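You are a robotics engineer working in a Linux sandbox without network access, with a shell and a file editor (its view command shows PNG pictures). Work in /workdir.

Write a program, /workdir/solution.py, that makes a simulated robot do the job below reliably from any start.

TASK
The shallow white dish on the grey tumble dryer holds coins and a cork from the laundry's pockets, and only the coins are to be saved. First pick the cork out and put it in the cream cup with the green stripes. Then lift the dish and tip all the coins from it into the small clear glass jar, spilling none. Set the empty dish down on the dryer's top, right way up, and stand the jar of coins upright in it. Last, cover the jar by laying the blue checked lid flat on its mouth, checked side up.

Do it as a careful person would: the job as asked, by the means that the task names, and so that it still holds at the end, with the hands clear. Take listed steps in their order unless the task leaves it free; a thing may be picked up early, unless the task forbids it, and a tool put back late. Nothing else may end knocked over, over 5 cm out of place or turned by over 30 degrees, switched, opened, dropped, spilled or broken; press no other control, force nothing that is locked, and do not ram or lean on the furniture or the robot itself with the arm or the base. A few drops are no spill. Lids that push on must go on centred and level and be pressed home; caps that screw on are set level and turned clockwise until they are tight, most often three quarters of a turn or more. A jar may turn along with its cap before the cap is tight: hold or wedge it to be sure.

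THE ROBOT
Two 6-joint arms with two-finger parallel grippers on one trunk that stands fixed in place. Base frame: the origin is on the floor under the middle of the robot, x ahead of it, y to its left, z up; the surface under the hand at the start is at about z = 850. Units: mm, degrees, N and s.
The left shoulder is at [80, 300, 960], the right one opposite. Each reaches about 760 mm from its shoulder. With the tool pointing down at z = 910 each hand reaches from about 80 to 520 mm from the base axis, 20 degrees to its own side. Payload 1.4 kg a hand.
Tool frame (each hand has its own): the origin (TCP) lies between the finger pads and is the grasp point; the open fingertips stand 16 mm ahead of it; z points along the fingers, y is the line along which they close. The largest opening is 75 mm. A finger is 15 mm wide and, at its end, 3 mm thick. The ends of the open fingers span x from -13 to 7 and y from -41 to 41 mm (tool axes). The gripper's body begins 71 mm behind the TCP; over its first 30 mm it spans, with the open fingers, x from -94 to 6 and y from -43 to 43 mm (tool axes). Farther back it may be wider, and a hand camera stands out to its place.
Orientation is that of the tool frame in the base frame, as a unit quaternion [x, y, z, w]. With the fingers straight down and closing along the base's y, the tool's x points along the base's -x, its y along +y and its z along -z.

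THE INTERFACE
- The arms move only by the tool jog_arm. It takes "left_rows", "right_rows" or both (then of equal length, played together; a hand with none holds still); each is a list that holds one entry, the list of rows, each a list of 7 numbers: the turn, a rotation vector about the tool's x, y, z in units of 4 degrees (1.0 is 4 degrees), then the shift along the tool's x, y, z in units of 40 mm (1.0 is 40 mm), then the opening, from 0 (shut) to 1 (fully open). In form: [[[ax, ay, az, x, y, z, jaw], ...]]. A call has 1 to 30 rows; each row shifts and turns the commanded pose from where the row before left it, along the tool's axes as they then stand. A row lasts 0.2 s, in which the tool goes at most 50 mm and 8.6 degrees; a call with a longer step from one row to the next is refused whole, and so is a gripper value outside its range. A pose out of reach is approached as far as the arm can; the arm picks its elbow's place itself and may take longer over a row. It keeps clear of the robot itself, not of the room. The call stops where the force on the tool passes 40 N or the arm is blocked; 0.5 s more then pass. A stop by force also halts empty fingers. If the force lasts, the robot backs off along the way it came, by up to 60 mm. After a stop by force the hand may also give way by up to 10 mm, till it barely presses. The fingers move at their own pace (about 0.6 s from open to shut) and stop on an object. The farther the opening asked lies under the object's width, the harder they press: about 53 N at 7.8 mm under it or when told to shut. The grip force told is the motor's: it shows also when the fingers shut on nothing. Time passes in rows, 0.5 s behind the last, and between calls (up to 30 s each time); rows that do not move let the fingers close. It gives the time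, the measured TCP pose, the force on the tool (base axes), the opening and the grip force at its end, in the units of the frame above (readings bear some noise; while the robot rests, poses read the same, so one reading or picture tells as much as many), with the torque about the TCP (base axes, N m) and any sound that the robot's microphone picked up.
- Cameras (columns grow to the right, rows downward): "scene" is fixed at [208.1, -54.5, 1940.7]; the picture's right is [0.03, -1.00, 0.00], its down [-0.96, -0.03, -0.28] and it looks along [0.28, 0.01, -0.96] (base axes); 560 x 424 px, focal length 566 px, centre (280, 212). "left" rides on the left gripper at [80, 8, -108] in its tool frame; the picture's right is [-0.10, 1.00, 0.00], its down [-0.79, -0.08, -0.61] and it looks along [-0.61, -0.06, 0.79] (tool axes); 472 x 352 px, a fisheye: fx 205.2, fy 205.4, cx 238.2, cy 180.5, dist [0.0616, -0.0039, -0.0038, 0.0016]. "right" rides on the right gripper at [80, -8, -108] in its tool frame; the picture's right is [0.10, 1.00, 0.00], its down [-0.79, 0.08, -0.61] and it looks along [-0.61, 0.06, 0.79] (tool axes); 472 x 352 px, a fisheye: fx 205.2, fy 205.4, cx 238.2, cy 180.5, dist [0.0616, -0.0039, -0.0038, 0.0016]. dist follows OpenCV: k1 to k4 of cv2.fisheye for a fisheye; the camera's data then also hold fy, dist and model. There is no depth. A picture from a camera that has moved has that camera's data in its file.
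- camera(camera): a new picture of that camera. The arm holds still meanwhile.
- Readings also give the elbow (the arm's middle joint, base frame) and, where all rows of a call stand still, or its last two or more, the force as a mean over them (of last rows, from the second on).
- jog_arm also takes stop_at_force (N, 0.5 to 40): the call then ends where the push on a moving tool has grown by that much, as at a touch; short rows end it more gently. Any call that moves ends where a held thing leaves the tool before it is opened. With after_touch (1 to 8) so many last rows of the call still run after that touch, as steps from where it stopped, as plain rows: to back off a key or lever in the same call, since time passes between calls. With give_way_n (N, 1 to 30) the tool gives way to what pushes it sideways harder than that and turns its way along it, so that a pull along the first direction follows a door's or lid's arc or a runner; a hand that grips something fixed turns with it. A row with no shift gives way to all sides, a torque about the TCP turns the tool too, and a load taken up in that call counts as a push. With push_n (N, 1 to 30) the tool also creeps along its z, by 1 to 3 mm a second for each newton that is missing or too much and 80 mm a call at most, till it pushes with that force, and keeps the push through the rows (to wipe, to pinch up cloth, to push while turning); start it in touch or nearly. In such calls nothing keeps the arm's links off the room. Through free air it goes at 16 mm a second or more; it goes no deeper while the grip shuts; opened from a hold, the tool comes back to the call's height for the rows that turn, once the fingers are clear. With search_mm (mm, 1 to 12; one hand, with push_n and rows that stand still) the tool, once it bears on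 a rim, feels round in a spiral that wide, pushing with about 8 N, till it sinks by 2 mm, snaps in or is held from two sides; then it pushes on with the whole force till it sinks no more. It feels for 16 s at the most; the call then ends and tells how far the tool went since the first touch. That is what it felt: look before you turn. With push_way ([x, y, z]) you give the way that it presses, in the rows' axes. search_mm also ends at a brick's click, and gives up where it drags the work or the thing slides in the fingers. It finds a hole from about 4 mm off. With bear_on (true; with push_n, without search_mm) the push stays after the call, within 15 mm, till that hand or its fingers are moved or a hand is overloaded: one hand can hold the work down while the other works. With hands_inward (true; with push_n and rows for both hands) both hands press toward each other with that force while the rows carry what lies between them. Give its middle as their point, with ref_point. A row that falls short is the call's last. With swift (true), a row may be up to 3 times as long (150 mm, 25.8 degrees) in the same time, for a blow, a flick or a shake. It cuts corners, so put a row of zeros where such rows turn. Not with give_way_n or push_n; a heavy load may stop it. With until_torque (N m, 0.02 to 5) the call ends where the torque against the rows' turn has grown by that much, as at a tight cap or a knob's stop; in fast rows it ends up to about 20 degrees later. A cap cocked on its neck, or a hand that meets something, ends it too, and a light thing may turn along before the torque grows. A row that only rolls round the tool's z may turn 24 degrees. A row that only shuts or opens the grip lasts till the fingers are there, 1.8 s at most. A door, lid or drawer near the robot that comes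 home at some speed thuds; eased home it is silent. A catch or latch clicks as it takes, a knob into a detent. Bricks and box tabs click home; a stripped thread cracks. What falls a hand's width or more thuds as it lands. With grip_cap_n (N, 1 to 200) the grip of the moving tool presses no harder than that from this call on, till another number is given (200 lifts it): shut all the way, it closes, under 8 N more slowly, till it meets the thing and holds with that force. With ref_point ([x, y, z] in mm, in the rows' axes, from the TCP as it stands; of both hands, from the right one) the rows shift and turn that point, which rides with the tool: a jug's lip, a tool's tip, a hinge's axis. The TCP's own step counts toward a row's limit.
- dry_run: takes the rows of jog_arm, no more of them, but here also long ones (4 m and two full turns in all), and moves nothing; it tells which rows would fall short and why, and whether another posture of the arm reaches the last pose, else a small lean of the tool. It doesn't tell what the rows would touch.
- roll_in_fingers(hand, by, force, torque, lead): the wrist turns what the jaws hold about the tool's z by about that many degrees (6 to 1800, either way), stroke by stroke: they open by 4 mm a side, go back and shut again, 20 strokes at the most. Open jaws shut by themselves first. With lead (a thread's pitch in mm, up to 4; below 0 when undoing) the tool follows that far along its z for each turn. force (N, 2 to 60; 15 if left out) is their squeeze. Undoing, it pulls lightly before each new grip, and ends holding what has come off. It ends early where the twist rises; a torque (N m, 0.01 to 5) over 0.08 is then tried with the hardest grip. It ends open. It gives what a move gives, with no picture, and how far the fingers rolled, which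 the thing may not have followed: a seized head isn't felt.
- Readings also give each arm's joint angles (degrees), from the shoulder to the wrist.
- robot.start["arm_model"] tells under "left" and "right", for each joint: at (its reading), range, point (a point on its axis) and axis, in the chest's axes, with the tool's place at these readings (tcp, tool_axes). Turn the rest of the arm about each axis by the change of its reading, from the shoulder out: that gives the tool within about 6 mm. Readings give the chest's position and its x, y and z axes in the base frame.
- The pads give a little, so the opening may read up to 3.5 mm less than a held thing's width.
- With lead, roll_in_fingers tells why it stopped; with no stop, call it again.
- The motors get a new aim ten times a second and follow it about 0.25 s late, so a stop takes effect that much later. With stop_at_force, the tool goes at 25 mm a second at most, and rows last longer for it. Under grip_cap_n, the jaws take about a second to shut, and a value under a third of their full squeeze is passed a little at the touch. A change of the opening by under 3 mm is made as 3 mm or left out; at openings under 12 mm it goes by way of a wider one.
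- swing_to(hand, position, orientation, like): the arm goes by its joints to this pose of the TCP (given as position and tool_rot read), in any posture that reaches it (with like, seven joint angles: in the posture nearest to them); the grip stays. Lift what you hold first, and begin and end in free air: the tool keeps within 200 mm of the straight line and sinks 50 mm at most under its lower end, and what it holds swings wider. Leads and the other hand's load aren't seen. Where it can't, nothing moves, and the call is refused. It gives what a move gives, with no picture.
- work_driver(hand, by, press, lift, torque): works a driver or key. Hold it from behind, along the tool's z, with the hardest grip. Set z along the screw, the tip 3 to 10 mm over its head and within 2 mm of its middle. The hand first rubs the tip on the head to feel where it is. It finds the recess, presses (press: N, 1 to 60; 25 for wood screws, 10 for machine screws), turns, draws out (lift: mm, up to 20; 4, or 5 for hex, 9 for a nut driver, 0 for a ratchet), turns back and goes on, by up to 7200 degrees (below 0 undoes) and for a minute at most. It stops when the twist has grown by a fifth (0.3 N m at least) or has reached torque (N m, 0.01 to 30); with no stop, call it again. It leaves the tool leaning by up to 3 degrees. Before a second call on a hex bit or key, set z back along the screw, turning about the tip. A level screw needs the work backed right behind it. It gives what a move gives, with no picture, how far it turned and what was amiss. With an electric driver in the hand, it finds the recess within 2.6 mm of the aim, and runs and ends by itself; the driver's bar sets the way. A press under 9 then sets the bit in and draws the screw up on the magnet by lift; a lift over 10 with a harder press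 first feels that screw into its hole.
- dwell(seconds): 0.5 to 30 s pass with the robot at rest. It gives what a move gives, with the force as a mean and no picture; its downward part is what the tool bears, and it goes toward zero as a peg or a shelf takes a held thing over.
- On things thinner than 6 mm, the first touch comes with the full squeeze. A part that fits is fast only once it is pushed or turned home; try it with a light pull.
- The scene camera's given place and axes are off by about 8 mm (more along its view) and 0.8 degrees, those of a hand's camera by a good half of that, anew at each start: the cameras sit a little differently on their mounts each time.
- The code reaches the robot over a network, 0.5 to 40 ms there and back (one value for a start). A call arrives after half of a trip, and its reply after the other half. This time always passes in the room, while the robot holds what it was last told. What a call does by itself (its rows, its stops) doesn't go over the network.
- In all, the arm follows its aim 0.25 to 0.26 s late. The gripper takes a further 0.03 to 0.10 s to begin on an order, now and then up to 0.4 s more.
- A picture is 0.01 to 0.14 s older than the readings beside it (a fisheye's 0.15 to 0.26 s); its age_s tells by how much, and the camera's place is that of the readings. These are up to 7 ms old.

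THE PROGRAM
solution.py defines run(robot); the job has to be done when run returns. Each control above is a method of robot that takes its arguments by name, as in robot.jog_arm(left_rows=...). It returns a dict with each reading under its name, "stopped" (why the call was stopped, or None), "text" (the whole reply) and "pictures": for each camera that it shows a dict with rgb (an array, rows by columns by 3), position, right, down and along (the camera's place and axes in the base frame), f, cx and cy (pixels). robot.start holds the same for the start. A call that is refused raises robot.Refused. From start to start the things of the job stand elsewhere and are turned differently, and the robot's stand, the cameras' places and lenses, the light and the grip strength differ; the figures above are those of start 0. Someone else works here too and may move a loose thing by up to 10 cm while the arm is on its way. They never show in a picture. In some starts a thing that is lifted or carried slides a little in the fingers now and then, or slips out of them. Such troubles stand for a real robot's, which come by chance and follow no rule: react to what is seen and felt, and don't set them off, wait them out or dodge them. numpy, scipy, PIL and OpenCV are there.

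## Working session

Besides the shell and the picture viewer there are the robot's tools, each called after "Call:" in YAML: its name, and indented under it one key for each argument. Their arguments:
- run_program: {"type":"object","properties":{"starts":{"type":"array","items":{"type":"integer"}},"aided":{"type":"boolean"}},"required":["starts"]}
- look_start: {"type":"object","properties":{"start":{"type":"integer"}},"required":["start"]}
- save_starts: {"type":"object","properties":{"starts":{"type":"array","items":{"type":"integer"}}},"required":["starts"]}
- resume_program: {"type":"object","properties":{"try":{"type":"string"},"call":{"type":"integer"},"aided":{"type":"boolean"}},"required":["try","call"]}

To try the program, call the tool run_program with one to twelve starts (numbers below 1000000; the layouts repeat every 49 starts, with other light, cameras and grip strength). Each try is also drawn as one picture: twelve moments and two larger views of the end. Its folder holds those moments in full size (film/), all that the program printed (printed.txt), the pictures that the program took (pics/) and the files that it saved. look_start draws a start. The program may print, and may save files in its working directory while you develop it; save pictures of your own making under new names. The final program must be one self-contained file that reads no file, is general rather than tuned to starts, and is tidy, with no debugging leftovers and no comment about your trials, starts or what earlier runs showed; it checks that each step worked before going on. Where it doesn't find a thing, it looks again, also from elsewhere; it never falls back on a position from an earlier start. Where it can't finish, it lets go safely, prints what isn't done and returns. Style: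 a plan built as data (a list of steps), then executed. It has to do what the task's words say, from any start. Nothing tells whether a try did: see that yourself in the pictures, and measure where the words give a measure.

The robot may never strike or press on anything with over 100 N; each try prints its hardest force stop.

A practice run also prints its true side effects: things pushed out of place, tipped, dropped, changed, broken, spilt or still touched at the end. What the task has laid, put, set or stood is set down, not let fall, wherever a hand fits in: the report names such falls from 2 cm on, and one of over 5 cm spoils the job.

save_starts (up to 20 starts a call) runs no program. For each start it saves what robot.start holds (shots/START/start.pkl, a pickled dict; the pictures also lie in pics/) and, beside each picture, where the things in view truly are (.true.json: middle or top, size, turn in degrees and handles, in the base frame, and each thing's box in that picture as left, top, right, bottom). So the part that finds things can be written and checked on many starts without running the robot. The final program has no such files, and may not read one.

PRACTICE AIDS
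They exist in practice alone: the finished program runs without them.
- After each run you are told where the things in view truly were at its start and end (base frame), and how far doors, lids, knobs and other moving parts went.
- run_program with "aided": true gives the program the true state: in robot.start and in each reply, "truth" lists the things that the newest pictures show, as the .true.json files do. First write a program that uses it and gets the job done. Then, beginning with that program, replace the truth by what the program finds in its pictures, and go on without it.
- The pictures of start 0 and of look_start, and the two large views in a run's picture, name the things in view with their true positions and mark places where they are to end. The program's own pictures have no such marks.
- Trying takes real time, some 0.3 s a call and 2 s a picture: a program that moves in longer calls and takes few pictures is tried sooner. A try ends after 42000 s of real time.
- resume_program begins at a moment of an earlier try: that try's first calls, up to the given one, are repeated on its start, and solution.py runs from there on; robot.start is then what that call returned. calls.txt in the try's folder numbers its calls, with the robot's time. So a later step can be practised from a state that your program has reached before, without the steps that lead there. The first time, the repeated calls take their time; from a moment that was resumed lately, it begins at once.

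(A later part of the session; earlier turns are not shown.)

```bash
cd /workdir && cat dev/p1_geom.py dev/p2_view.py dev/p3_shapes.py dev/p4_world.py
```

```text
import functools
import itertools
import math
import time
from collections import namedtuple

import cv2
import numpy as np
from scipy import ndimage
from scipy.spatial.transform import Rotation

TOP = 850.0
TOP_DEPTH = 550.0
HANDS = ('left', 'right')
OPEN = 75.0
UP = np.array([0.0, 0.0, 1.0])


# ---------------------------------------------------------------- poses

def turn(vector):
    """Rotation matrix of a rotation vector in degrees."""
    return cv2.Rodrigues(np.radians(np.asarray(vector, float)))[0]


def turn_vector(matrix):
    return Rotation.from_matrix(matrix).as_rotvec(degrees=True)


def pose(axes=np.eye(3), at=(0, 0, 0)):
    result = np.eye(4)
    result[:3, :3], result[:3, 3] = axes, at
    return result


def inverse(frame):
    return pose(frame[:3, :3].T, -frame[:3, :3].T @ frame[:3, 3])


def apply(frame, points):
    return np.asarray(points, float) @ frame[:3, :3].T + frame[:3, 3]


def shifted(frame, by):
    return pose(frame[:3, :3], frame[:3, 3] + by)


def unit(vectors):
    vectors = np.asarray(vectors, float)
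    return vectors / (np.linalg.norm(vectors, axis=-1, keepdims=True) + 1e-12)


def level(yaw):
    """The level unit vector with this heading."""
    return np.array([np.cos(np.radians(yaw)), np.sin(np.radians(yaw)), 0.0])


def heading(vector):
    return np.degrees(np.arctan2(vector[1], vector[0]))


def lean(frame):
    """Angle between a frame's z axis and the vertical."""
    return np.degrees(np.arccos(np.clip(frame[2, 2], -1, 1)))


def aim(yaw, pitch, roll=0.0):
    """Tool axes with the fingers pitched below the level; at no roll the camera hangs beneath."""
    return turn([0, 0, yaw]) @ turn([0, 90 + pitch, 0]) @ turn([0, 0, roll])


def gap(a, b):
    """Distance and angle between two poses."""
    cosine = (np.sum(a[:3, :3] * b[:3, :3]) - 1) / 2
    return np.linalg.norm(a[:3, 3] - b[:3, 3]), np.degrees(np.arccos(np.clip(cosine, -1, 1)))


def between(a, b, mm, degrees):
    """Evenly spaced poses after a up to b, no step longer than told."""
    distance, angle = gap(a, b)
    count = int(max(1, np.ceil(distance / mm), np.ceil(angle / degrees)))
    spin, shift = turn_vector(a[:3, :3].T @ b[:3, :3]), b[:3, 3] - a[:3, 3]
    return [pose(a[:3, :3] @ turn(spin * k / count), a[:3, 3] + shift * k / count)
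            for k in range(1, count + 1)]


def circle(radius, z, count=48):
    angle = np.arange(count) * 2 * np.pi / count
    return np.c_[radius * np.cos(angle), radius * np.sin(angle), np.full(count, float(z))]


# ---------------------------------------------------------------- pictures

TINTS = {'light': (0.3, 0.45, 0.25), 'dark': (-0.3, -0.45, -0.25), 'glass': (-0.3, -0.45, -0.25),
         'blue': (-1.2, 0.0, 0.8), 'brown': (0.8, 0.0, -1.0), 'cream': (2.0, 0.0, -1.8),
         'green': (-1.0, 1.0, -0.5)}


class View:
    """One picture, white-balanced, with its lens."""

    def __init__(self, frame, picture):
        self.frame = frame
        self.focal = np.array([picture['f'], picture.get('fy', picture['f'])])
        self.centre = np.array([picture['cx'], picture['cy']]) - 0.5
        self.bend = picture['dist'] if picture.get('model') == 'fisheye' else None
        rgb = np.asarray(picture['rgb'], np.float32)
        rows, columns = np.indices(rgb.shape[:2])
        self.clear = np.zeros(rgb.shape[:2], bool)
        self.clear[3:-3, 3:-3] = True
        if self.bend is not None:
            self.clear &= np.hypot(columns - self.centre[0], rows - self.centre[1]) < 1.13 * self.focal[0]
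        grey = self.clear & (rgb.min(2) > 60) & (rgb.min(2) > 0.7 * rgb.max(2)) & (rgb.max(2) < 175)
        self.rgb = rgb / np.median(rgb[grey if grey.sum() > 500 else self.clear], axis=0).clip(20)
        self.tints = {}

    def project(self, points):
        """Pixels of points given in the camera's frame."""
        across, depth = points[..., :2], points[..., 2:]
        if self.bend is None:
            return self.centre + self.focal * across / np.maximum(depth, 1.0)
        radius = np.linalg.norm(across, axis=-1, keepdims=True) + 1e-9
        angle = np.minimum(np.arctan2(radius, depth), 1.7)
        bent = angle * np.polyval([*self.bend[::-1], 1.0], angle ** 2)
        return self.centre + self.focal * across * bent / radius

    def tint(self, name):
        if name not in self.tints:
            self.tints[name] = cv2.GaussianBlur(self.rgb @ np.float32(TINTS[name]), (0, 0), 0.7)
        return self.tints[name]

    def response(self, tint, pixels, inward):
        """How much more of a tint there is inside these edge points than outside."""
        image, along = self.tint(tint), inward[..., ::-1] * [1.3, -1.3]

        def strip(offset):
            middle = pixels + offset * inward
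            return sum(sample(image, middle + k * along) for k in (-1, 0, 1)) / 3

        if tint == 'glass':
            band = strip(1.0)
            return np.minimum(band - strip(-1.0), band - np.minimum(strip(4.0), strip(8.0)) + 0.02)
        return strip(1.0) - strip(-1.0)

    def blank(self, corners):
        """Mark a convex block, given in the camera's frame, as being in the way."""
        cover = np.zeros(self.clear.shape, np.uint8)
        hull = cv2.convexHull(np.int32(np.clip(self.project(corners), -2000, 2000)))
        cv2.polylines(cv2.fillConvexPoly(cover, hull, 1), [hull], True, 1, 5)
        self.clear &= cover == 0


def sample(image, pixels):
    """Bilinear values of an image at an array of pixels, 0 outside."""
    if not pixels.size:
        return np.zeros(pixels.shape[:-1] + image.shape[2:])
    flat = np.float32(pixels).reshape(len(pixels), -1, 2)
    values = cv2.remap(np.float32(image), flat, None, cv2.INTER_LINEAR)
    return values.reshape(pixels.shape[:-1] + image.shape[2:])


# ---------------------------------------------------------------- shapes

# Each thing is a solid of revolution: (radius, height) from its foot to its top.
PROFILE = {
    'dish': np.array([(36.0, 0.0), (54.5, 22.8)]),
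    'cup': np.array([(24.0, 0.0), (37.0, 15.0), (44.0, 35.0), (46.9, 56.2)]),
    'lid': np.array([(32.9, 0.0), (33.2, 7.0), (32.5, 9.0)]),
    'cork': np.array([(11.4, 0.5), (11.1, 37.8)]),
    'jar': np.array([(24.8, 1.5), (26.8, 5.0), (26.7, 54.0), (23.9, 67.4)]),
}
RADIUS = {name: profile[:, 0].max() for name, profile in PROFILE.items()}
HEIGHT = {name: profile[-1, 1] for name, profile in PROFILE.items()}
CUP_STRIPE = np.array([(44.3, 42.4), (45.5, 50.8)])

# Points on an edge, its direction there, the way to its inner side, and that side's tint.
Edges = namedtuple('Edges', 'points along inward tint')


def join(*parts):
    return Edges(*(np.concatenate(field) for field in zip(*parts)))


def pick(edges, keep):
    return Edges(*(field[keep] for field in edges))


def ring(radius, z, tint, count=48, inward=None):
    points, outward = circle(radius, z, count), circle(1, 0, count)
    inward = -outward if inward is None else np.tile(inward, (count, 1))
    return Edges(points, np.cross(UP, outward), inward, np.full(count, tint))


def outline(name, eye, tint, count=56):
    """The silhouette of a thing seen from a point in its own frame."""
    points = np.vstack([circle(radius, z) for radius, z in PROFILE[name]])
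    middle = points.mean(0)
    sight = unit(middle - eye)
    across = np.linalg.svd(sight[None])[2][1:]
    flat = (points - eye) @ across.T / np.maximum((points - eye) @ sight, 1.0)[:, None]
    loop = cv2.convexHull(np.float32(flat * 1000), returnPoints=False)[:, 0]
    loop = np.r_[loop, loop[0]]
    run = np.r_[0, np.cumsum(np.linalg.norm(np.diff(flat[loop], axis=0), axis=1))]
    marks = (np.arange(count) + 0.5) * run[-1] / count
    found = np.stack([np.interp(marks, run, axis) for axis in points[loop].T], 1)
    along = unit(np.diff(points[loop], axis=0))[np.searchsorted(run, marks) - 1]
    return Edges(found, along, unit(middle - found), np.full(count, tint))


def finger_edges(opening):
    """The outlines of both fingers as their own hand's camera sees them, in the tool frame."""
    back = np.array([(7, 1.8, 14), (7, 4.3, 2), (7, 6.2, -10), (7, 9.6, -20), (7, 14.8, -32), (7, 19.7, -44)])
    pad = np.array([(-8, 0.1, 13), (-28, 1.1, -8), (-48, 2.9, -28)])
    parts = []
    for side, (corners, way, count) in itertools.product((-1, 1), ((back, -1, 4), (pad, 1, 7))):
        corners = (corners + (0, opening / 2, 0)) * (1, side, 1)
        for a, b in zip(corners, corners[1:]):
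            share = (np.arange(count)[:, None] + 0.5) / count
            parts.append(Edges(a + share * (b - a), np.tile(unit(b - a), (count, 1)),
                               np.tile([0.0, side * way, 0.0], (count, 1)), np.full(count, 'dark')))
    return join(*parts)


def thing_edges(name, eye):
    """The edges by which a thing is known, as seen from a point in its own frame."""
    if name == 'dish':
        return ring(*PROFILE[name][-1], 'light', 64)
    if name == 'cup':
        stripe = join(ring(*CUP_STRIPE[0], 'green', inward=UP), ring(*CUP_STRIPE[1], 'green', inward=-UP))
        facing = np.sum(unit(stripe.points * (1, 1, 0) - 6 * UP) * unit(eye - stripe.points), axis=1)
        return join(ring(*PROFILE[name][-1], 'light'), pick(stripe, facing > 0.3))
    if name == 'jar':
        return outline(name, eye, 'glass', 72)
    return outline(name, eye, 'blue' if name == 'lid' else 'brown')


def hides(name, points, eye):
    """Which points a thing hides from the eye, all in its frame; vessels are open at the top."""
    march = points[:, None] + unit(eye - points)[:, None] * np.arange(2, 240, 3.0)[:, None]
    radius, z = np.hypot(march[..., 0], march[..., 1]), march[..., 2]
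    inside = radius < np.interp(z, PROFILE[name][:, 1] + 0.5, PROFILE[name][:, 0] + 1, left=0, right=0)
    inside &= np.arange(2, 240, 3.0) < np.linalg.norm(eye - points, axis=1)[:, None]
    if name in ('dish', 'cup'):
        return (inside[:, :-1] & ~inside[:, 1:] & (z[:, 1:] < HEIGHT[name] + 1)).any(1) | (
            inside.any(1) & ~inside[:, 0])
    return inside.any(1)


def gripper_blocks(opening):
    """Convex blocks that enclose the gripper, as corner points in the tool frame."""
    sections = [(17, -7, 2.5), (-12, -32, 7), (-42, -66, 20), (-72, -100, 26)]
    blocks = [np.array(list(itertools.product((-96, 6), (-46, 46), (-58, -100))), float),
              np.vstack([circle(32, z, 10) + (-44, 0, 0) for z in (-100, -135)])]
    for side, pair in itertools.product((-1, 1), zip(sections, sections[1:])):
        blocks.append(np.array([(x, side * (opening / 2 + y), z)
                                for z, far, thick in pair for x in (far, 7) for y in (0, thick)]))
    return blocks


# ---------------------------------------------------------------- where everything is

def spread(degrees, mm):
    """Covariance of a pose: three turns, then three shifts."""
    return np.diag(np.r_[np.radians(np.broadcast_to(degrees, 3)), np.broadcast_to(mm, 3)] ** 2)


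def standing(mm):
    return spread(0.05, (mm, mm, 0.1))


def resting(frame, mm):
    """Covariance of a thing that can only slide and swivel on a level surface."""
    axes = np.kron(np.eye(2), frame[:3, :3])
    return axes.T @ spread((0.05, 0.05, 10), (mm, mm, 0.3)) @ axes


HAND_SPREAD = spread(3.0, 4.5)
CONTRAST = {'light': 0.08, 'dark': 0.08, 'glass': 0.035, 'blue': 0.08, 'brown': 0.08, 'green': 0.05}

# Edge points of one shape (in its frame) and where one view shows them.
Sighting = namedtuple('Sighting', 'view name points pixels normals weights')


class World:
    """Poses of the cameras, hands and things with their joint uncertainty, corrected by pictures.

    A pose is relative to its parent: a hand for that hand's camera or load, else the base.
    """

    FRAMES = ['scene', *HANDS, 'left eye', 'right eye', *PROFILE]

    def __init__(self):
        self.local, self.parent = {}, {}
        self.opening = dict.fromkeys(HANDS, OPEN)
        self.doubt = np.eye(6 * len(self.FRAMES))

    def __getitem__(self, name):
        return self[self.parent[name]] @ self.local[name] if self.parent[name] else self.local[name]

    def __contains__(self, name):
        return name in self.local

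    def copy(self):
        twin = World()
        twin.adopt(self)
        return twin

    def adopt(self, other):
        self.local, self.parent = dict(other.local), dict(other.parent)
        self.opening, self.doubt = dict(other.opening), other.doubt.copy()

    def block(self, name):
        return slice(6 * self.FRAMES.index(name), 6 * self.FRAMES.index(name) + 6)

    def at(self, name):
        return self[name][:3, 3]

    def put(self, name, frame, doubt, parent=None):
        self.local[name], self.parent[name] = frame, parent
        self.fade(name, 0.0, doubt)

    def forget(self, name):
        self.local.pop(name, None)

    def fade(self, name, kept, doubt):
        """Keep only a share of what is known about a pose and make up the rest from a prior."""
        block = self.block(name)
        self.doubt[block] *= kept
        self.doubt[:, block] *= kept
        self.doubt[block, block] += (1 - kept ** 2) * doubt

    def loosen(self, name, doubt):
        self.doubt[self.block(name), self.block(name)] += doubt

    def pixels(self, view, name, points):
        return view.project(apply(inverse(self[view.frame]) @ self[name], points))

    def slopes(self, view, name, points):
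        """How the pixels of a shape's points move with every pose: (points, 2, unknowns)."""
        placed, camera = apply(self[name], points), inverse(self[view.frame])
        seen = apply(camera, placed)
        per_mm = np.stack([view.project(seen + 0.01 * axis) - view.project(seen)
                           for axis in camera[:3, :3].T], 2) * 100
        result = np.zeros((len(points), 2, len(self.doubt)))
        for frame, sign in ((name, 1), (view.frame, -1)):
            for link in filter(None, (frame, self.parent[frame])):
                shift = per_mm @ self[link][:3, :3]
                spin = np.cross(apply(inverse(self[link]), placed)[:, None], shift)
                result[:, :, self.block(link)] += sign * np.concatenate([spin, shift], 2)
        return result

    def expected(self, view, name, unhidden=True):
        """A shape's unhidden edge points with their pixels and inward normals, and their share."""
        eye = self.at(view.frame)
        if name in HANDS:
            edges = finger_edges(self.opening[name])
        else:
            edges = thing_edges(name, apply(inverse(self[name]), eye))
        shown = np.ones(len(edges.points), bool)
        if unhidden and name in PROFILE:
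            shown = sample(view.clear, self.pixels(view, name, edges.points)) > 0.99
            for other in ('dish', 'cup', 'lid', 'cork'):
                if other != name and other in self:
                    into = inverse(self[other])
                    shown &= ~hides(other, apply(into @ self[name], edges.points), apply(into, eye))
        edges = pick(edges, shown)
        pixels = self.pixels(view, name, edges.points)
        normals = unit(self.pixels(view, name, edges.points + 0.1 * edges.along) - pixels)[:, ::-1] * (1, -1)
        inward = self.pixels(view, name, edges.points + 0.1 * edges.inward) - pixels
        normals *= np.sign(np.sum(normals * inward, axis=1))[:, None]
        return edges, pixels, normals, shown.mean()

    @staticmethod
    def strength(view, edges, pixels, normals):
        """Edge response at trial pixels (points, trials, 2), in units of a clear edge."""
        result = np.zeros(pixels.shape[:2])
        for tint in set(edges.tint):
            rows = edges.tint == tint
            result[rows] = view.response(tint, pixels[rows], normals[rows, None]) / CONTRAST[tint]
        return result

    def trace(self, view, name, edges, pixels, normals, reach):
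        """Find each edge point in the picture along its normal."""
        steps = np.arange(-reach - 1, reach + 1.01, 0.25)
        strength = self.strength(view, edges, pixels[:, None] + steps[:, None] * normals[:, None], normals)
        strength = ndimage.gaussian_filter1d(strength, 1.5, axis=1, mode='nearest')
        before, peak, after = strength[:, :-2], strength[:, 1:-1], strength[:, 2:]
        merit = np.where((peak > before) & (peak >= after), peak, 0) * np.exp(-0.5 * (steps[1:-1] / reach) ** 2)
        best = np.arange(len(pixels)), merit.argmax(1)
        curve = np.minimum(before + after - 2 * peak, -1e-9)[best]
        offset = steps[1:-1][best[1]] + 0.25 * np.clip((before - after)[best] / (2 * curve), -1, 1)
        weights = np.where(merit[best] > 0, np.clip(1.5 * peak[best] - 0.5, 0, 1), 0)
        return Sighting(view, name, edges.points, pixels + offset[:, None] * normals, normals, weights)

    def spot(self, view, name):
        """Search for a shape wherever its uncertainty allows it to be."""
        edges, pixels, normals, share = self.expected(view, name)
        if share < 0.25:
            return None
        slope = self.slopes(view, name, edges.points).mean(0)
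        doubt = slope @ self.doubt @ slope.T + 1.5 * np.eye(2)
        reach = int(min(4 * np.sqrt(doubt.diagonal().max()), 90))
        step = 2 if reach > 16 else 1
        shifts = np.mgrid[-reach:reach + 1:step, -reach:reach + 1:step].reshape(2, -1).T
        unlikely = np.sum(shifts @ np.linalg.inv(doubt) * shifts, axis=1)
        shifts, unlikely = shifts[unlikely < 16], unlikely[unlikely < 16]
        best, found = -np.inf, None
        for scale in (0.94, 1.0, 1.06) if view.bend is not None and reach > 12 else (1.0,):
            trial = (pixels.mean(0) + (pixels - pixels.mean(0)) * scale)[:, None] + shifts
            score = np.tanh(self.strength(view, edges, trial, normals) / 1.5).mean(0) - 0.008 * unlikely
            if score.max() > best:
                best, found = score.max(), trial[:, score.argmax()]
        return self.trace(view, name, edges, found, normals, 3.0) if best > 0.2 else None

    def misses(self, sighting):
        """How far, in pixels, the found edges lie from the expected ones."""
        expected = self.pixels(sighting.view, sighting.name, sighting.points)
        return np.sum((sighting.pixels - expected) * sighting.normals, axis=1)

    def support(self, sighting):
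        """The share of a shape's unhidden edge that the picture bears out."""
        if len(sighting.points) < 10:
            return 0.0
        return float(np.mean(sighting.weights * (np.abs(self.misses(sighting)) < 1.0)))

    def solve(self, prior, sightings, tolerance):
        """Set all poses to what best fits the prior and the sightings; returns the strain on the prior."""
        firmness = np.linalg.inv(prior.doubt)
        change = np.zeros(len(firmness))
        for name, frame in prior.local.items():
            step = inverse(frame) @ self.local[name]
            change[self.block(name)] = np.r_[np.radians(turn_vector(step[:3, :3])), step[:3, 3]]
        for softness in tolerance:
            normal, pull = firmness.copy(), -firmness @ change
            for seen in sightings:
                rows = np.einsum('pij,pi->pj', self.slopes(seen.view, seen.name, seen.points), seen.normals)
                miss = self.misses(seen)
                weights = seen.weights / (1 + (miss / softness) ** 2) ** 2 * (0.4 if seen.name == 'jar' else 1.0)
                normal += rows.T @ (rows * weights[:, None])
                pull += rows.T @ (weights * miss)
            change += np.linalg.solve(normal, pull)
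            for name, frame in prior.local.items():
                step = change[self.block(name)]
                self.local[name] = frame @ pose(turn(np.degrees(step[:3])), step[3:])
        doubt = np.linalg.inv(normal)
        self.doubt = (doubt + doubt.T) / 2
        return change @ firmness @ change

    def fitted(self, wanted, search=True):
        """Fit (view, name) pairs one after another; returns the new world and the accepted sightings."""
        world, sightings, strain = self.copy(), [], 0.0
        for view, name in wanted:
            first = world.spot(view, name) if search else world.trace(view, name, *world.expected(view, name)[:3], 3.0)
            if first is None:
                continue
            trial, seen = world.copy(), sightings + [first]
            trial.solve(self, seen, (200, 10, 3))
            for reach in (3.0, 2.0, 1.5):
                seen = [trial.trace(s.view, s.name, *trial.expected(s.view, s.name)[:3], reach) for s in seen]
                new_strain = trial.solve(self, seen, (reach, reach * 0.7))
            if trial.support(seen[-1]) > 0.45 and new_strain < strain + 22:
                world, sightings, strain = trial, seen, new_strain
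        return world, sightings
```

```bash
cd /workdir && cat dev/p5_search.py dev/p6_arm.py
```

```text
# ---------------------------------------------------------------- finding things anew

def corky(rgb):
    """Whether colours are the brown of cork rather than the yellow of brass."""
    red, green, blue = np.moveaxis(rgb, -1, 0)
    return (red > 0.35) & (blue < 0.62 * red) & (blue > 0.27 * red) & (
        np.abs((green - blue) / (red - blue + 1e-6) - 0.53) < 0.11)


def looks_right(world, view, name):
    """The share of a thing's expected patch that has its colour."""
    points = np.vstack([circle(share * RADIUS[name], HEIGHT[name], 16) for share in (0.3, 0.55, 0.8)])
    if name == 'jar':
        points = np.vstack([circle(radius, 34, 24) for radius in (38, 46)])
    pixels = world.pixels(view, name, points)
    rgb = sample(view.rgb, pixels)[sample(view.clear, pixels) > 0.5]
    if not len(rgb):
        return 0.0
    red, _, blue = rgb.T
    pale = rgb.min(1) / (rgb.max(1) + 1e-6)
    return float(np.mean({'dish': (pale > 0.72) & (red > 0.9),
                          'cup': (pale > 0.55) & (red > 1.06 * blue),
                          'lid': blue > 1.08 * red,
                          'cork': corky(rgb),
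                          'jar': (pale > 0.8) & (red > 0.5)}[name]))


def candidates(world, view, name, seat, region):
    """Likely poses, best first, for a thing seated like this anywhere in a region of the top."""
    trial, found = world.copy(), []
    offsets = np.c_[np.mgrid[-39:40:3, -39:40:3].reshape(2, -1).T, np.zeros(27 * 27)]
    for x, y in itertools.product(*(np.arange(low + 39, high + 39, 78) for low, high in zip(*region))):
        trial.put(name, pose(seat[:3, :3], (x, y, seat[2, 3])), standing(1))
        if not sample(view.clear, trial.pixels(view, name, circle(40, 10, 6))).any():
            continue
        edges, _, normals, _ = trial.expected(view, name, unhidden=False)
        edges, normals = pick(edges, slice(None, None, 2)), normals[::2]
        placed = apply(trial[name], edges.points)[:, None] + offsets
        pixels = view.project(apply(inverse(trial[view.frame]), placed))
        score = np.mean(np.tanh(trial.strength(view, edges, pixels, normals) / 1.5) * sample(view.clear, pixels), 0)
        found.append((score.max(), shifted(trial[name], offsets[score.argmax()])))
    return [frame for score, frame in sorted(found, key=lambda item: -item[0]) if score > 0.25]


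def crowded(world, name, at):
    """Whether another thing already stands where this one would have to."""
    return at[2] < TOP + 1 and any(
        np.linalg.norm((world.at(other) - at)[:2]) < 0.7 * (RADIUS[other] + RADIUS[name])
        for other in PROFILE if other != name and other in world and world.at(other)[2] < TOP + 3)


def search(world, view, name, frames):
    """Try a thing at these poses and keep the one the picture bears out best; tells whether one did."""
    best, winner, tried = 0.0, None, 0
    for frame in frames:
        trial = world.copy()
        trial.put(name, frame, resting(frame, 3 if view.bend is None else 10))
        trial.fade('scene', 0.0, spread(0.1, 3))
        if tried >= 6 or crowded(world, name, frame[:3, 3]) or looks_right(trial, view, name) < 0.4:
            continue
        tried += 1
        trial, seen = trial.fitted([(view, name)], search=False)
        if seen:
            support, share = trial.support(seen[0]), trial.expected(view, name)[3]
            merit = support * (looks_right(trial, view, name) * share) ** 0.3
            if support > 0.6 and share > 0.45 and merit > best:
                best, winner = merit, trial
    if winner:
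        world.put(name, winner[name], resting(winner[name], 40))
        world.adopt(world.fitted([(view, name)], search=False)[0])
    return best


def find_top(world, view):
    """Corners of the plain grey surface that the known things stand on."""
    cell, origin = 4.0, np.array([200.0, -800.0])
    grid = np.moveaxis(np.mgrid[:200, :400], 0, -1) * cell + origin
    pixels = view.project(apply(inverse(world[view.frame]), np.dstack([grid, np.full(grid.shape[:2], TOP)])))
    rgb = cv2.GaussianBlur(sample(view.rgb, pixels), (0, 0), 0.8)
    light = np.log(rgb.mean(2) + 0.05)
    plain = (ndimage.morphological_gradient(light, 3) < 0.08) & (rgb.min(2) > 0.75 * rgb.max(2))
    plain = ndimage.binary_opening(plain & (sample(view.clear, pixels) > 0.5), iterations=2)
    labels = ndimage.label(plain)[0]
    near = np.any([np.linalg.norm(grid - world.at(name)[:2], axis=2) < RADIUS[name] + 50
                   for name in PROFILE if name in world], axis=0)
    if not (near & plain).any():
        return None
    top = labels == np.bincount(labels[near & plain]).argmax()
    front, back = np.flatnonzero(top.sum(1) > 0.25 * top.sum(1).max())[[0, -1]]
    widths = top[front:front + int(0.6 * TOP_DEPTH / cell)].sum(0)
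    right, left = np.flatnonzero(widths > 0.3 * widths.max())[[0, -1]]
    return np.array([(front, right), (min(back, front + TOP_DEPTH / cell), left)]) * cell + origin


# ---------------------------------------------------------------- arms

class Setback(Exception):
    """Something did not go as meant; the step has to look again and start over."""


class Arm:
    """Kinematics of one arm: a swivel, three parallel hinges, a sideways wrist and a roll."""

    def __init__(self, model, chest):
        points = np.array(model['point']) + chest
        reading, axes = np.delete(model['at'], 2), np.array(model['tool_axes'])
        self.limits = np.delete(model['range'], 2, axis=0)
        self.base, self.shoulder_z = points[0] * (1, 1, 0), points[1, 2]
        self.shoulder_out = np.linalg.norm((points[1] - points[0])[:2])
        upper, fore = points[3] - points[1], points[4] - points[3]
        wrist = points[6] + axes[2] * ((points[5] - points[6]) @ axes[2])
        self.upper, self.fore, self.neck = map(np.linalg.norm, (upper, fore, wrist - points[4]))
        self.wrist = axes @ (wrist - model['tcp'] - chest)
        self.straight = reading[2] - np.degrees(np.arccos(unit(upper) @ unit(fore)))

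    def bearing(self, point):
        return heading(point - self.base)

    def joints(self, tool):
        """Joint angles for a tool pose with the elbow up, or None if it is too far away."""
        x, y, z = apply(tool, self.wrist) - self.base
        swivel = math.atan2(y, x)
        cos, sin = math.cos(swivel), math.sin(swivel)
        ahead, aside = tool[0, :3] * cos + tool[1, :3] * sin, tool[1, :3] * cos - tool[0, :3] * sin
        pitch = math.atan2(-tool[2, 2], ahead[2])
        out = math.hypot(x, y) - self.shoulder_out - self.neck * math.cos(pitch)
        up = z - self.shoulder_z + self.neck * math.sin(pitch)
        cosine = (out ** 2 + up ** 2 - self.upper ** 2 - self.fore ** 2) / (2 * self.upper * self.fore)
        if abs(cosine) > 1:
            return None
        bend = math.acos(cosine)
        rise = math.atan2(up, out) + math.atan2(self.fore * math.sin(bend), self.upper + self.fore * cosine)
        angles = (swivel, -rise, bend, pitch + rise - bend, math.asin(aside[2]), math.atan2(aside[0], aside[1]))
        return np.degrees(angles) + (0, 90, self.straight, -self.straight, 90, 0)

    def skeleton(self, joints):
        """The places of the shoulder, elbow, nod joint and wrist, and the tool's axes."""
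        swivel, sink, bend, nod, aside, roll = joints - (0, 90, self.straight, -self.straight, 90, 0)
        plane, places = turn([0, 0, swivel]), [np.array([self.shoulder_out, 0, self.shoulder_z])]
        for length, pitch in zip((self.upper, self.fore, self.neck), np.cumsum((sink, bend, nod))):
            places.append(places[-1] + length * turn([0, pitch, 0])[:, 0])
        axes = plane @ turn([0, 90 + sink + bend + nod, 0]) @ turn([-aside, 0, 0]) @ turn([0, 0, roll])
        return apply(pose(plane, self.base), places), axes

    def tool(self, joints):
        places, axes = self.skeleton(joints)
        return pose(axes, places[-1] - axes @ self.wrist)

    def blocks(self, tool):
        """Convex blocks that enclose the links and the camera's stalk."""
        cube = np.array(list(itertools.product((-1, 1), repeat=3)))
        joints = self.joints(tool)
        places = [] if joints is None else [*self.skeleton(joints)[0], apply(tool, (-44, 0, -120))]
        links = [(a, b, 36) for a, b in zip(places, places[1:])]
        links.append((*apply(tool, [(0, 0, -116), (88, 0, -116)]), 14))
        return [np.vstack([a + size * cube, b + size * cube]) for a, b, size in links]

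    def ease(self, tool):
        """Degrees left to the nearest joint end or to a straight elbow; negative out of reach."""
        joints = self.joints(tool)
        if joints is None:
            return -1.0
        return min((joints - self.limits[:, 0]).min(), (self.limits[:, 1] - joints).min(),
                   (joints[2] - self.straight) / 3)


class Hand:
    """One gripper. Its methods take true poses and allow for how the readings and the motors are off."""

    def __init__(self, name, robot, world):
        self.name, self.robot, self.world = name, robot, world
        self.arm = Arm(robot.start['arm_model'][name], robot.start['chest position'])
        self.read = self.told = self.last_seen = self.reading(robot.start)
        self.jaw, self.load = OPEN, None
        world.put(name, self.read, HAND_SPREAD)

    def reading(self, reply):
        return pose(Rotation.from_quat(reply[self.name + '_tool_rot']).as_matrix(), reply[self.name + '_position'])

    @property
    def tool(self):
        return self.world[self.name]

    @property
    def width(self):
        return self.world.opening[self.name]

    def as_read(self, tool):
        """What the readings will be when the hand is truly at this pose."""
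        return pose(tool[:3, :3] @ self.tool[:3, :3].T @ self.read[:3, :3],
                    tool[:3, 3] + self.read[:3, 3] - self.tool[:3, 3])

    def as_true(self, read):
        return pose(read[:3, :3] @ self.read[:3, :3].T @ self.tool[:3, :3],
                    read[:3, 3] + self.tool[:3, 3] - self.read[:3, 3])

    def ease(self, tool):
        return self.arm.ease(self.as_read(tool))

    def sweep(self, first, last, pace):
        """Poses from one to another as the joints go evenly; none if an end is out of reach."""
        ends = [self.arm.joints(self.as_read(end)) for end in (first, last)]
        if ends[0] is None or ends[1] is None:
            return []
        for count in itertools.count(len(between(first, last, pace, pace / 5))):
            path = [self.as_true(self.arm.tool(joints)) for joints in np.linspace(*ends, count + 1)]
            if all(np.all(np.array(gap(a, b)) < (1.3 * pace, pace / 4)) for a, b in zip(path, path[1:])):
                return path[1:]

    def play(self, aims, **options):
        """Send the motors through these aims, one row each."""
        for first in range(0, len(aims), 30):
            rows = []
            for target in aims[first:first + 30]:
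                step = inverse(self.told) @ target
                rows.append([*map(float, turn_vector(step[:3, :3]) / 4), *map(float, step[:3, 3] / 40),
                             float(self.jaw / OPEN)])
                self.told = pose(Rotation.from_matrix(target[:3, :3]).as_matrix(), target[:3, 3])
            reply = self.robot.jog_arm(**{self.name + '_rows': [rows]}, **options)
            read = self.reading(reply)
            true = self.as_true(read)
            self.world.local[self.name] = pose(Rotation.from_matrix(true[:3, :3]).as_matrix(), true[:3, 3])
            self.read, self.world.opening[self.name] = read, reply[self.name + '_grip_width']
            if reply['stopped'] or 'out of reach' in reply['text'] or gap(read, self.told)[0] > 30:
                self.told = read
                raise Setback(reply['stopped'] or f'the {self.name} arm fell short')

    def follow(self, path, trust=1.0, **options):
        """Go through true poses; trust is how much of the motors' present lag is expected at the end."""
        shift = self.told[:3, 3] - self.read[:3, 3]
        spin = turn_vector(self.told[:3, :3] @ self.read[:3, :3].T)
        shares = np.linspace(1, trust, len(path) + 1)[1:]
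        self.play([pose(turn(spin * share) @ read[:3, :3], read[:3, 3] + shift * share)
                   for read, share in zip(map(self.as_read, path), shares)], **options)

    def move(self, goal, pace=8.0, trust=1.0):
        self.follow(between(self.tool, goal, pace, pace / 3), trust)

    def settle(self, goal, within=1.2, rounds=4):
        """Move to a near pose and work off what the soft joints leave over."""
        if gap(self.tool, goal)[0] > 8:
            self.move(goal)
        for _ in range(rounds):
            distance, angle = gap(self.tool, goal)
            if distance < within and angle < 1:
                break
            spin = turn_vector(goal[:3, :3] @ self.tool[:3, :3].T)
            shift = goal[:3, 3] - self.tool[:3, 3]
            self.move(pose(turn(0.7 * spin) @ self.tool[:3, :3], self.tool[:3, 3] + 0.7 * shift))

    def open(self, width):
        self.jaw = min(width, OPEN)
        self.play([self.told] * 4)

    def shut(self, force):
        self.jaw = 0.0
        self.play([self.told] * 7, grip_cap_n=force)
```

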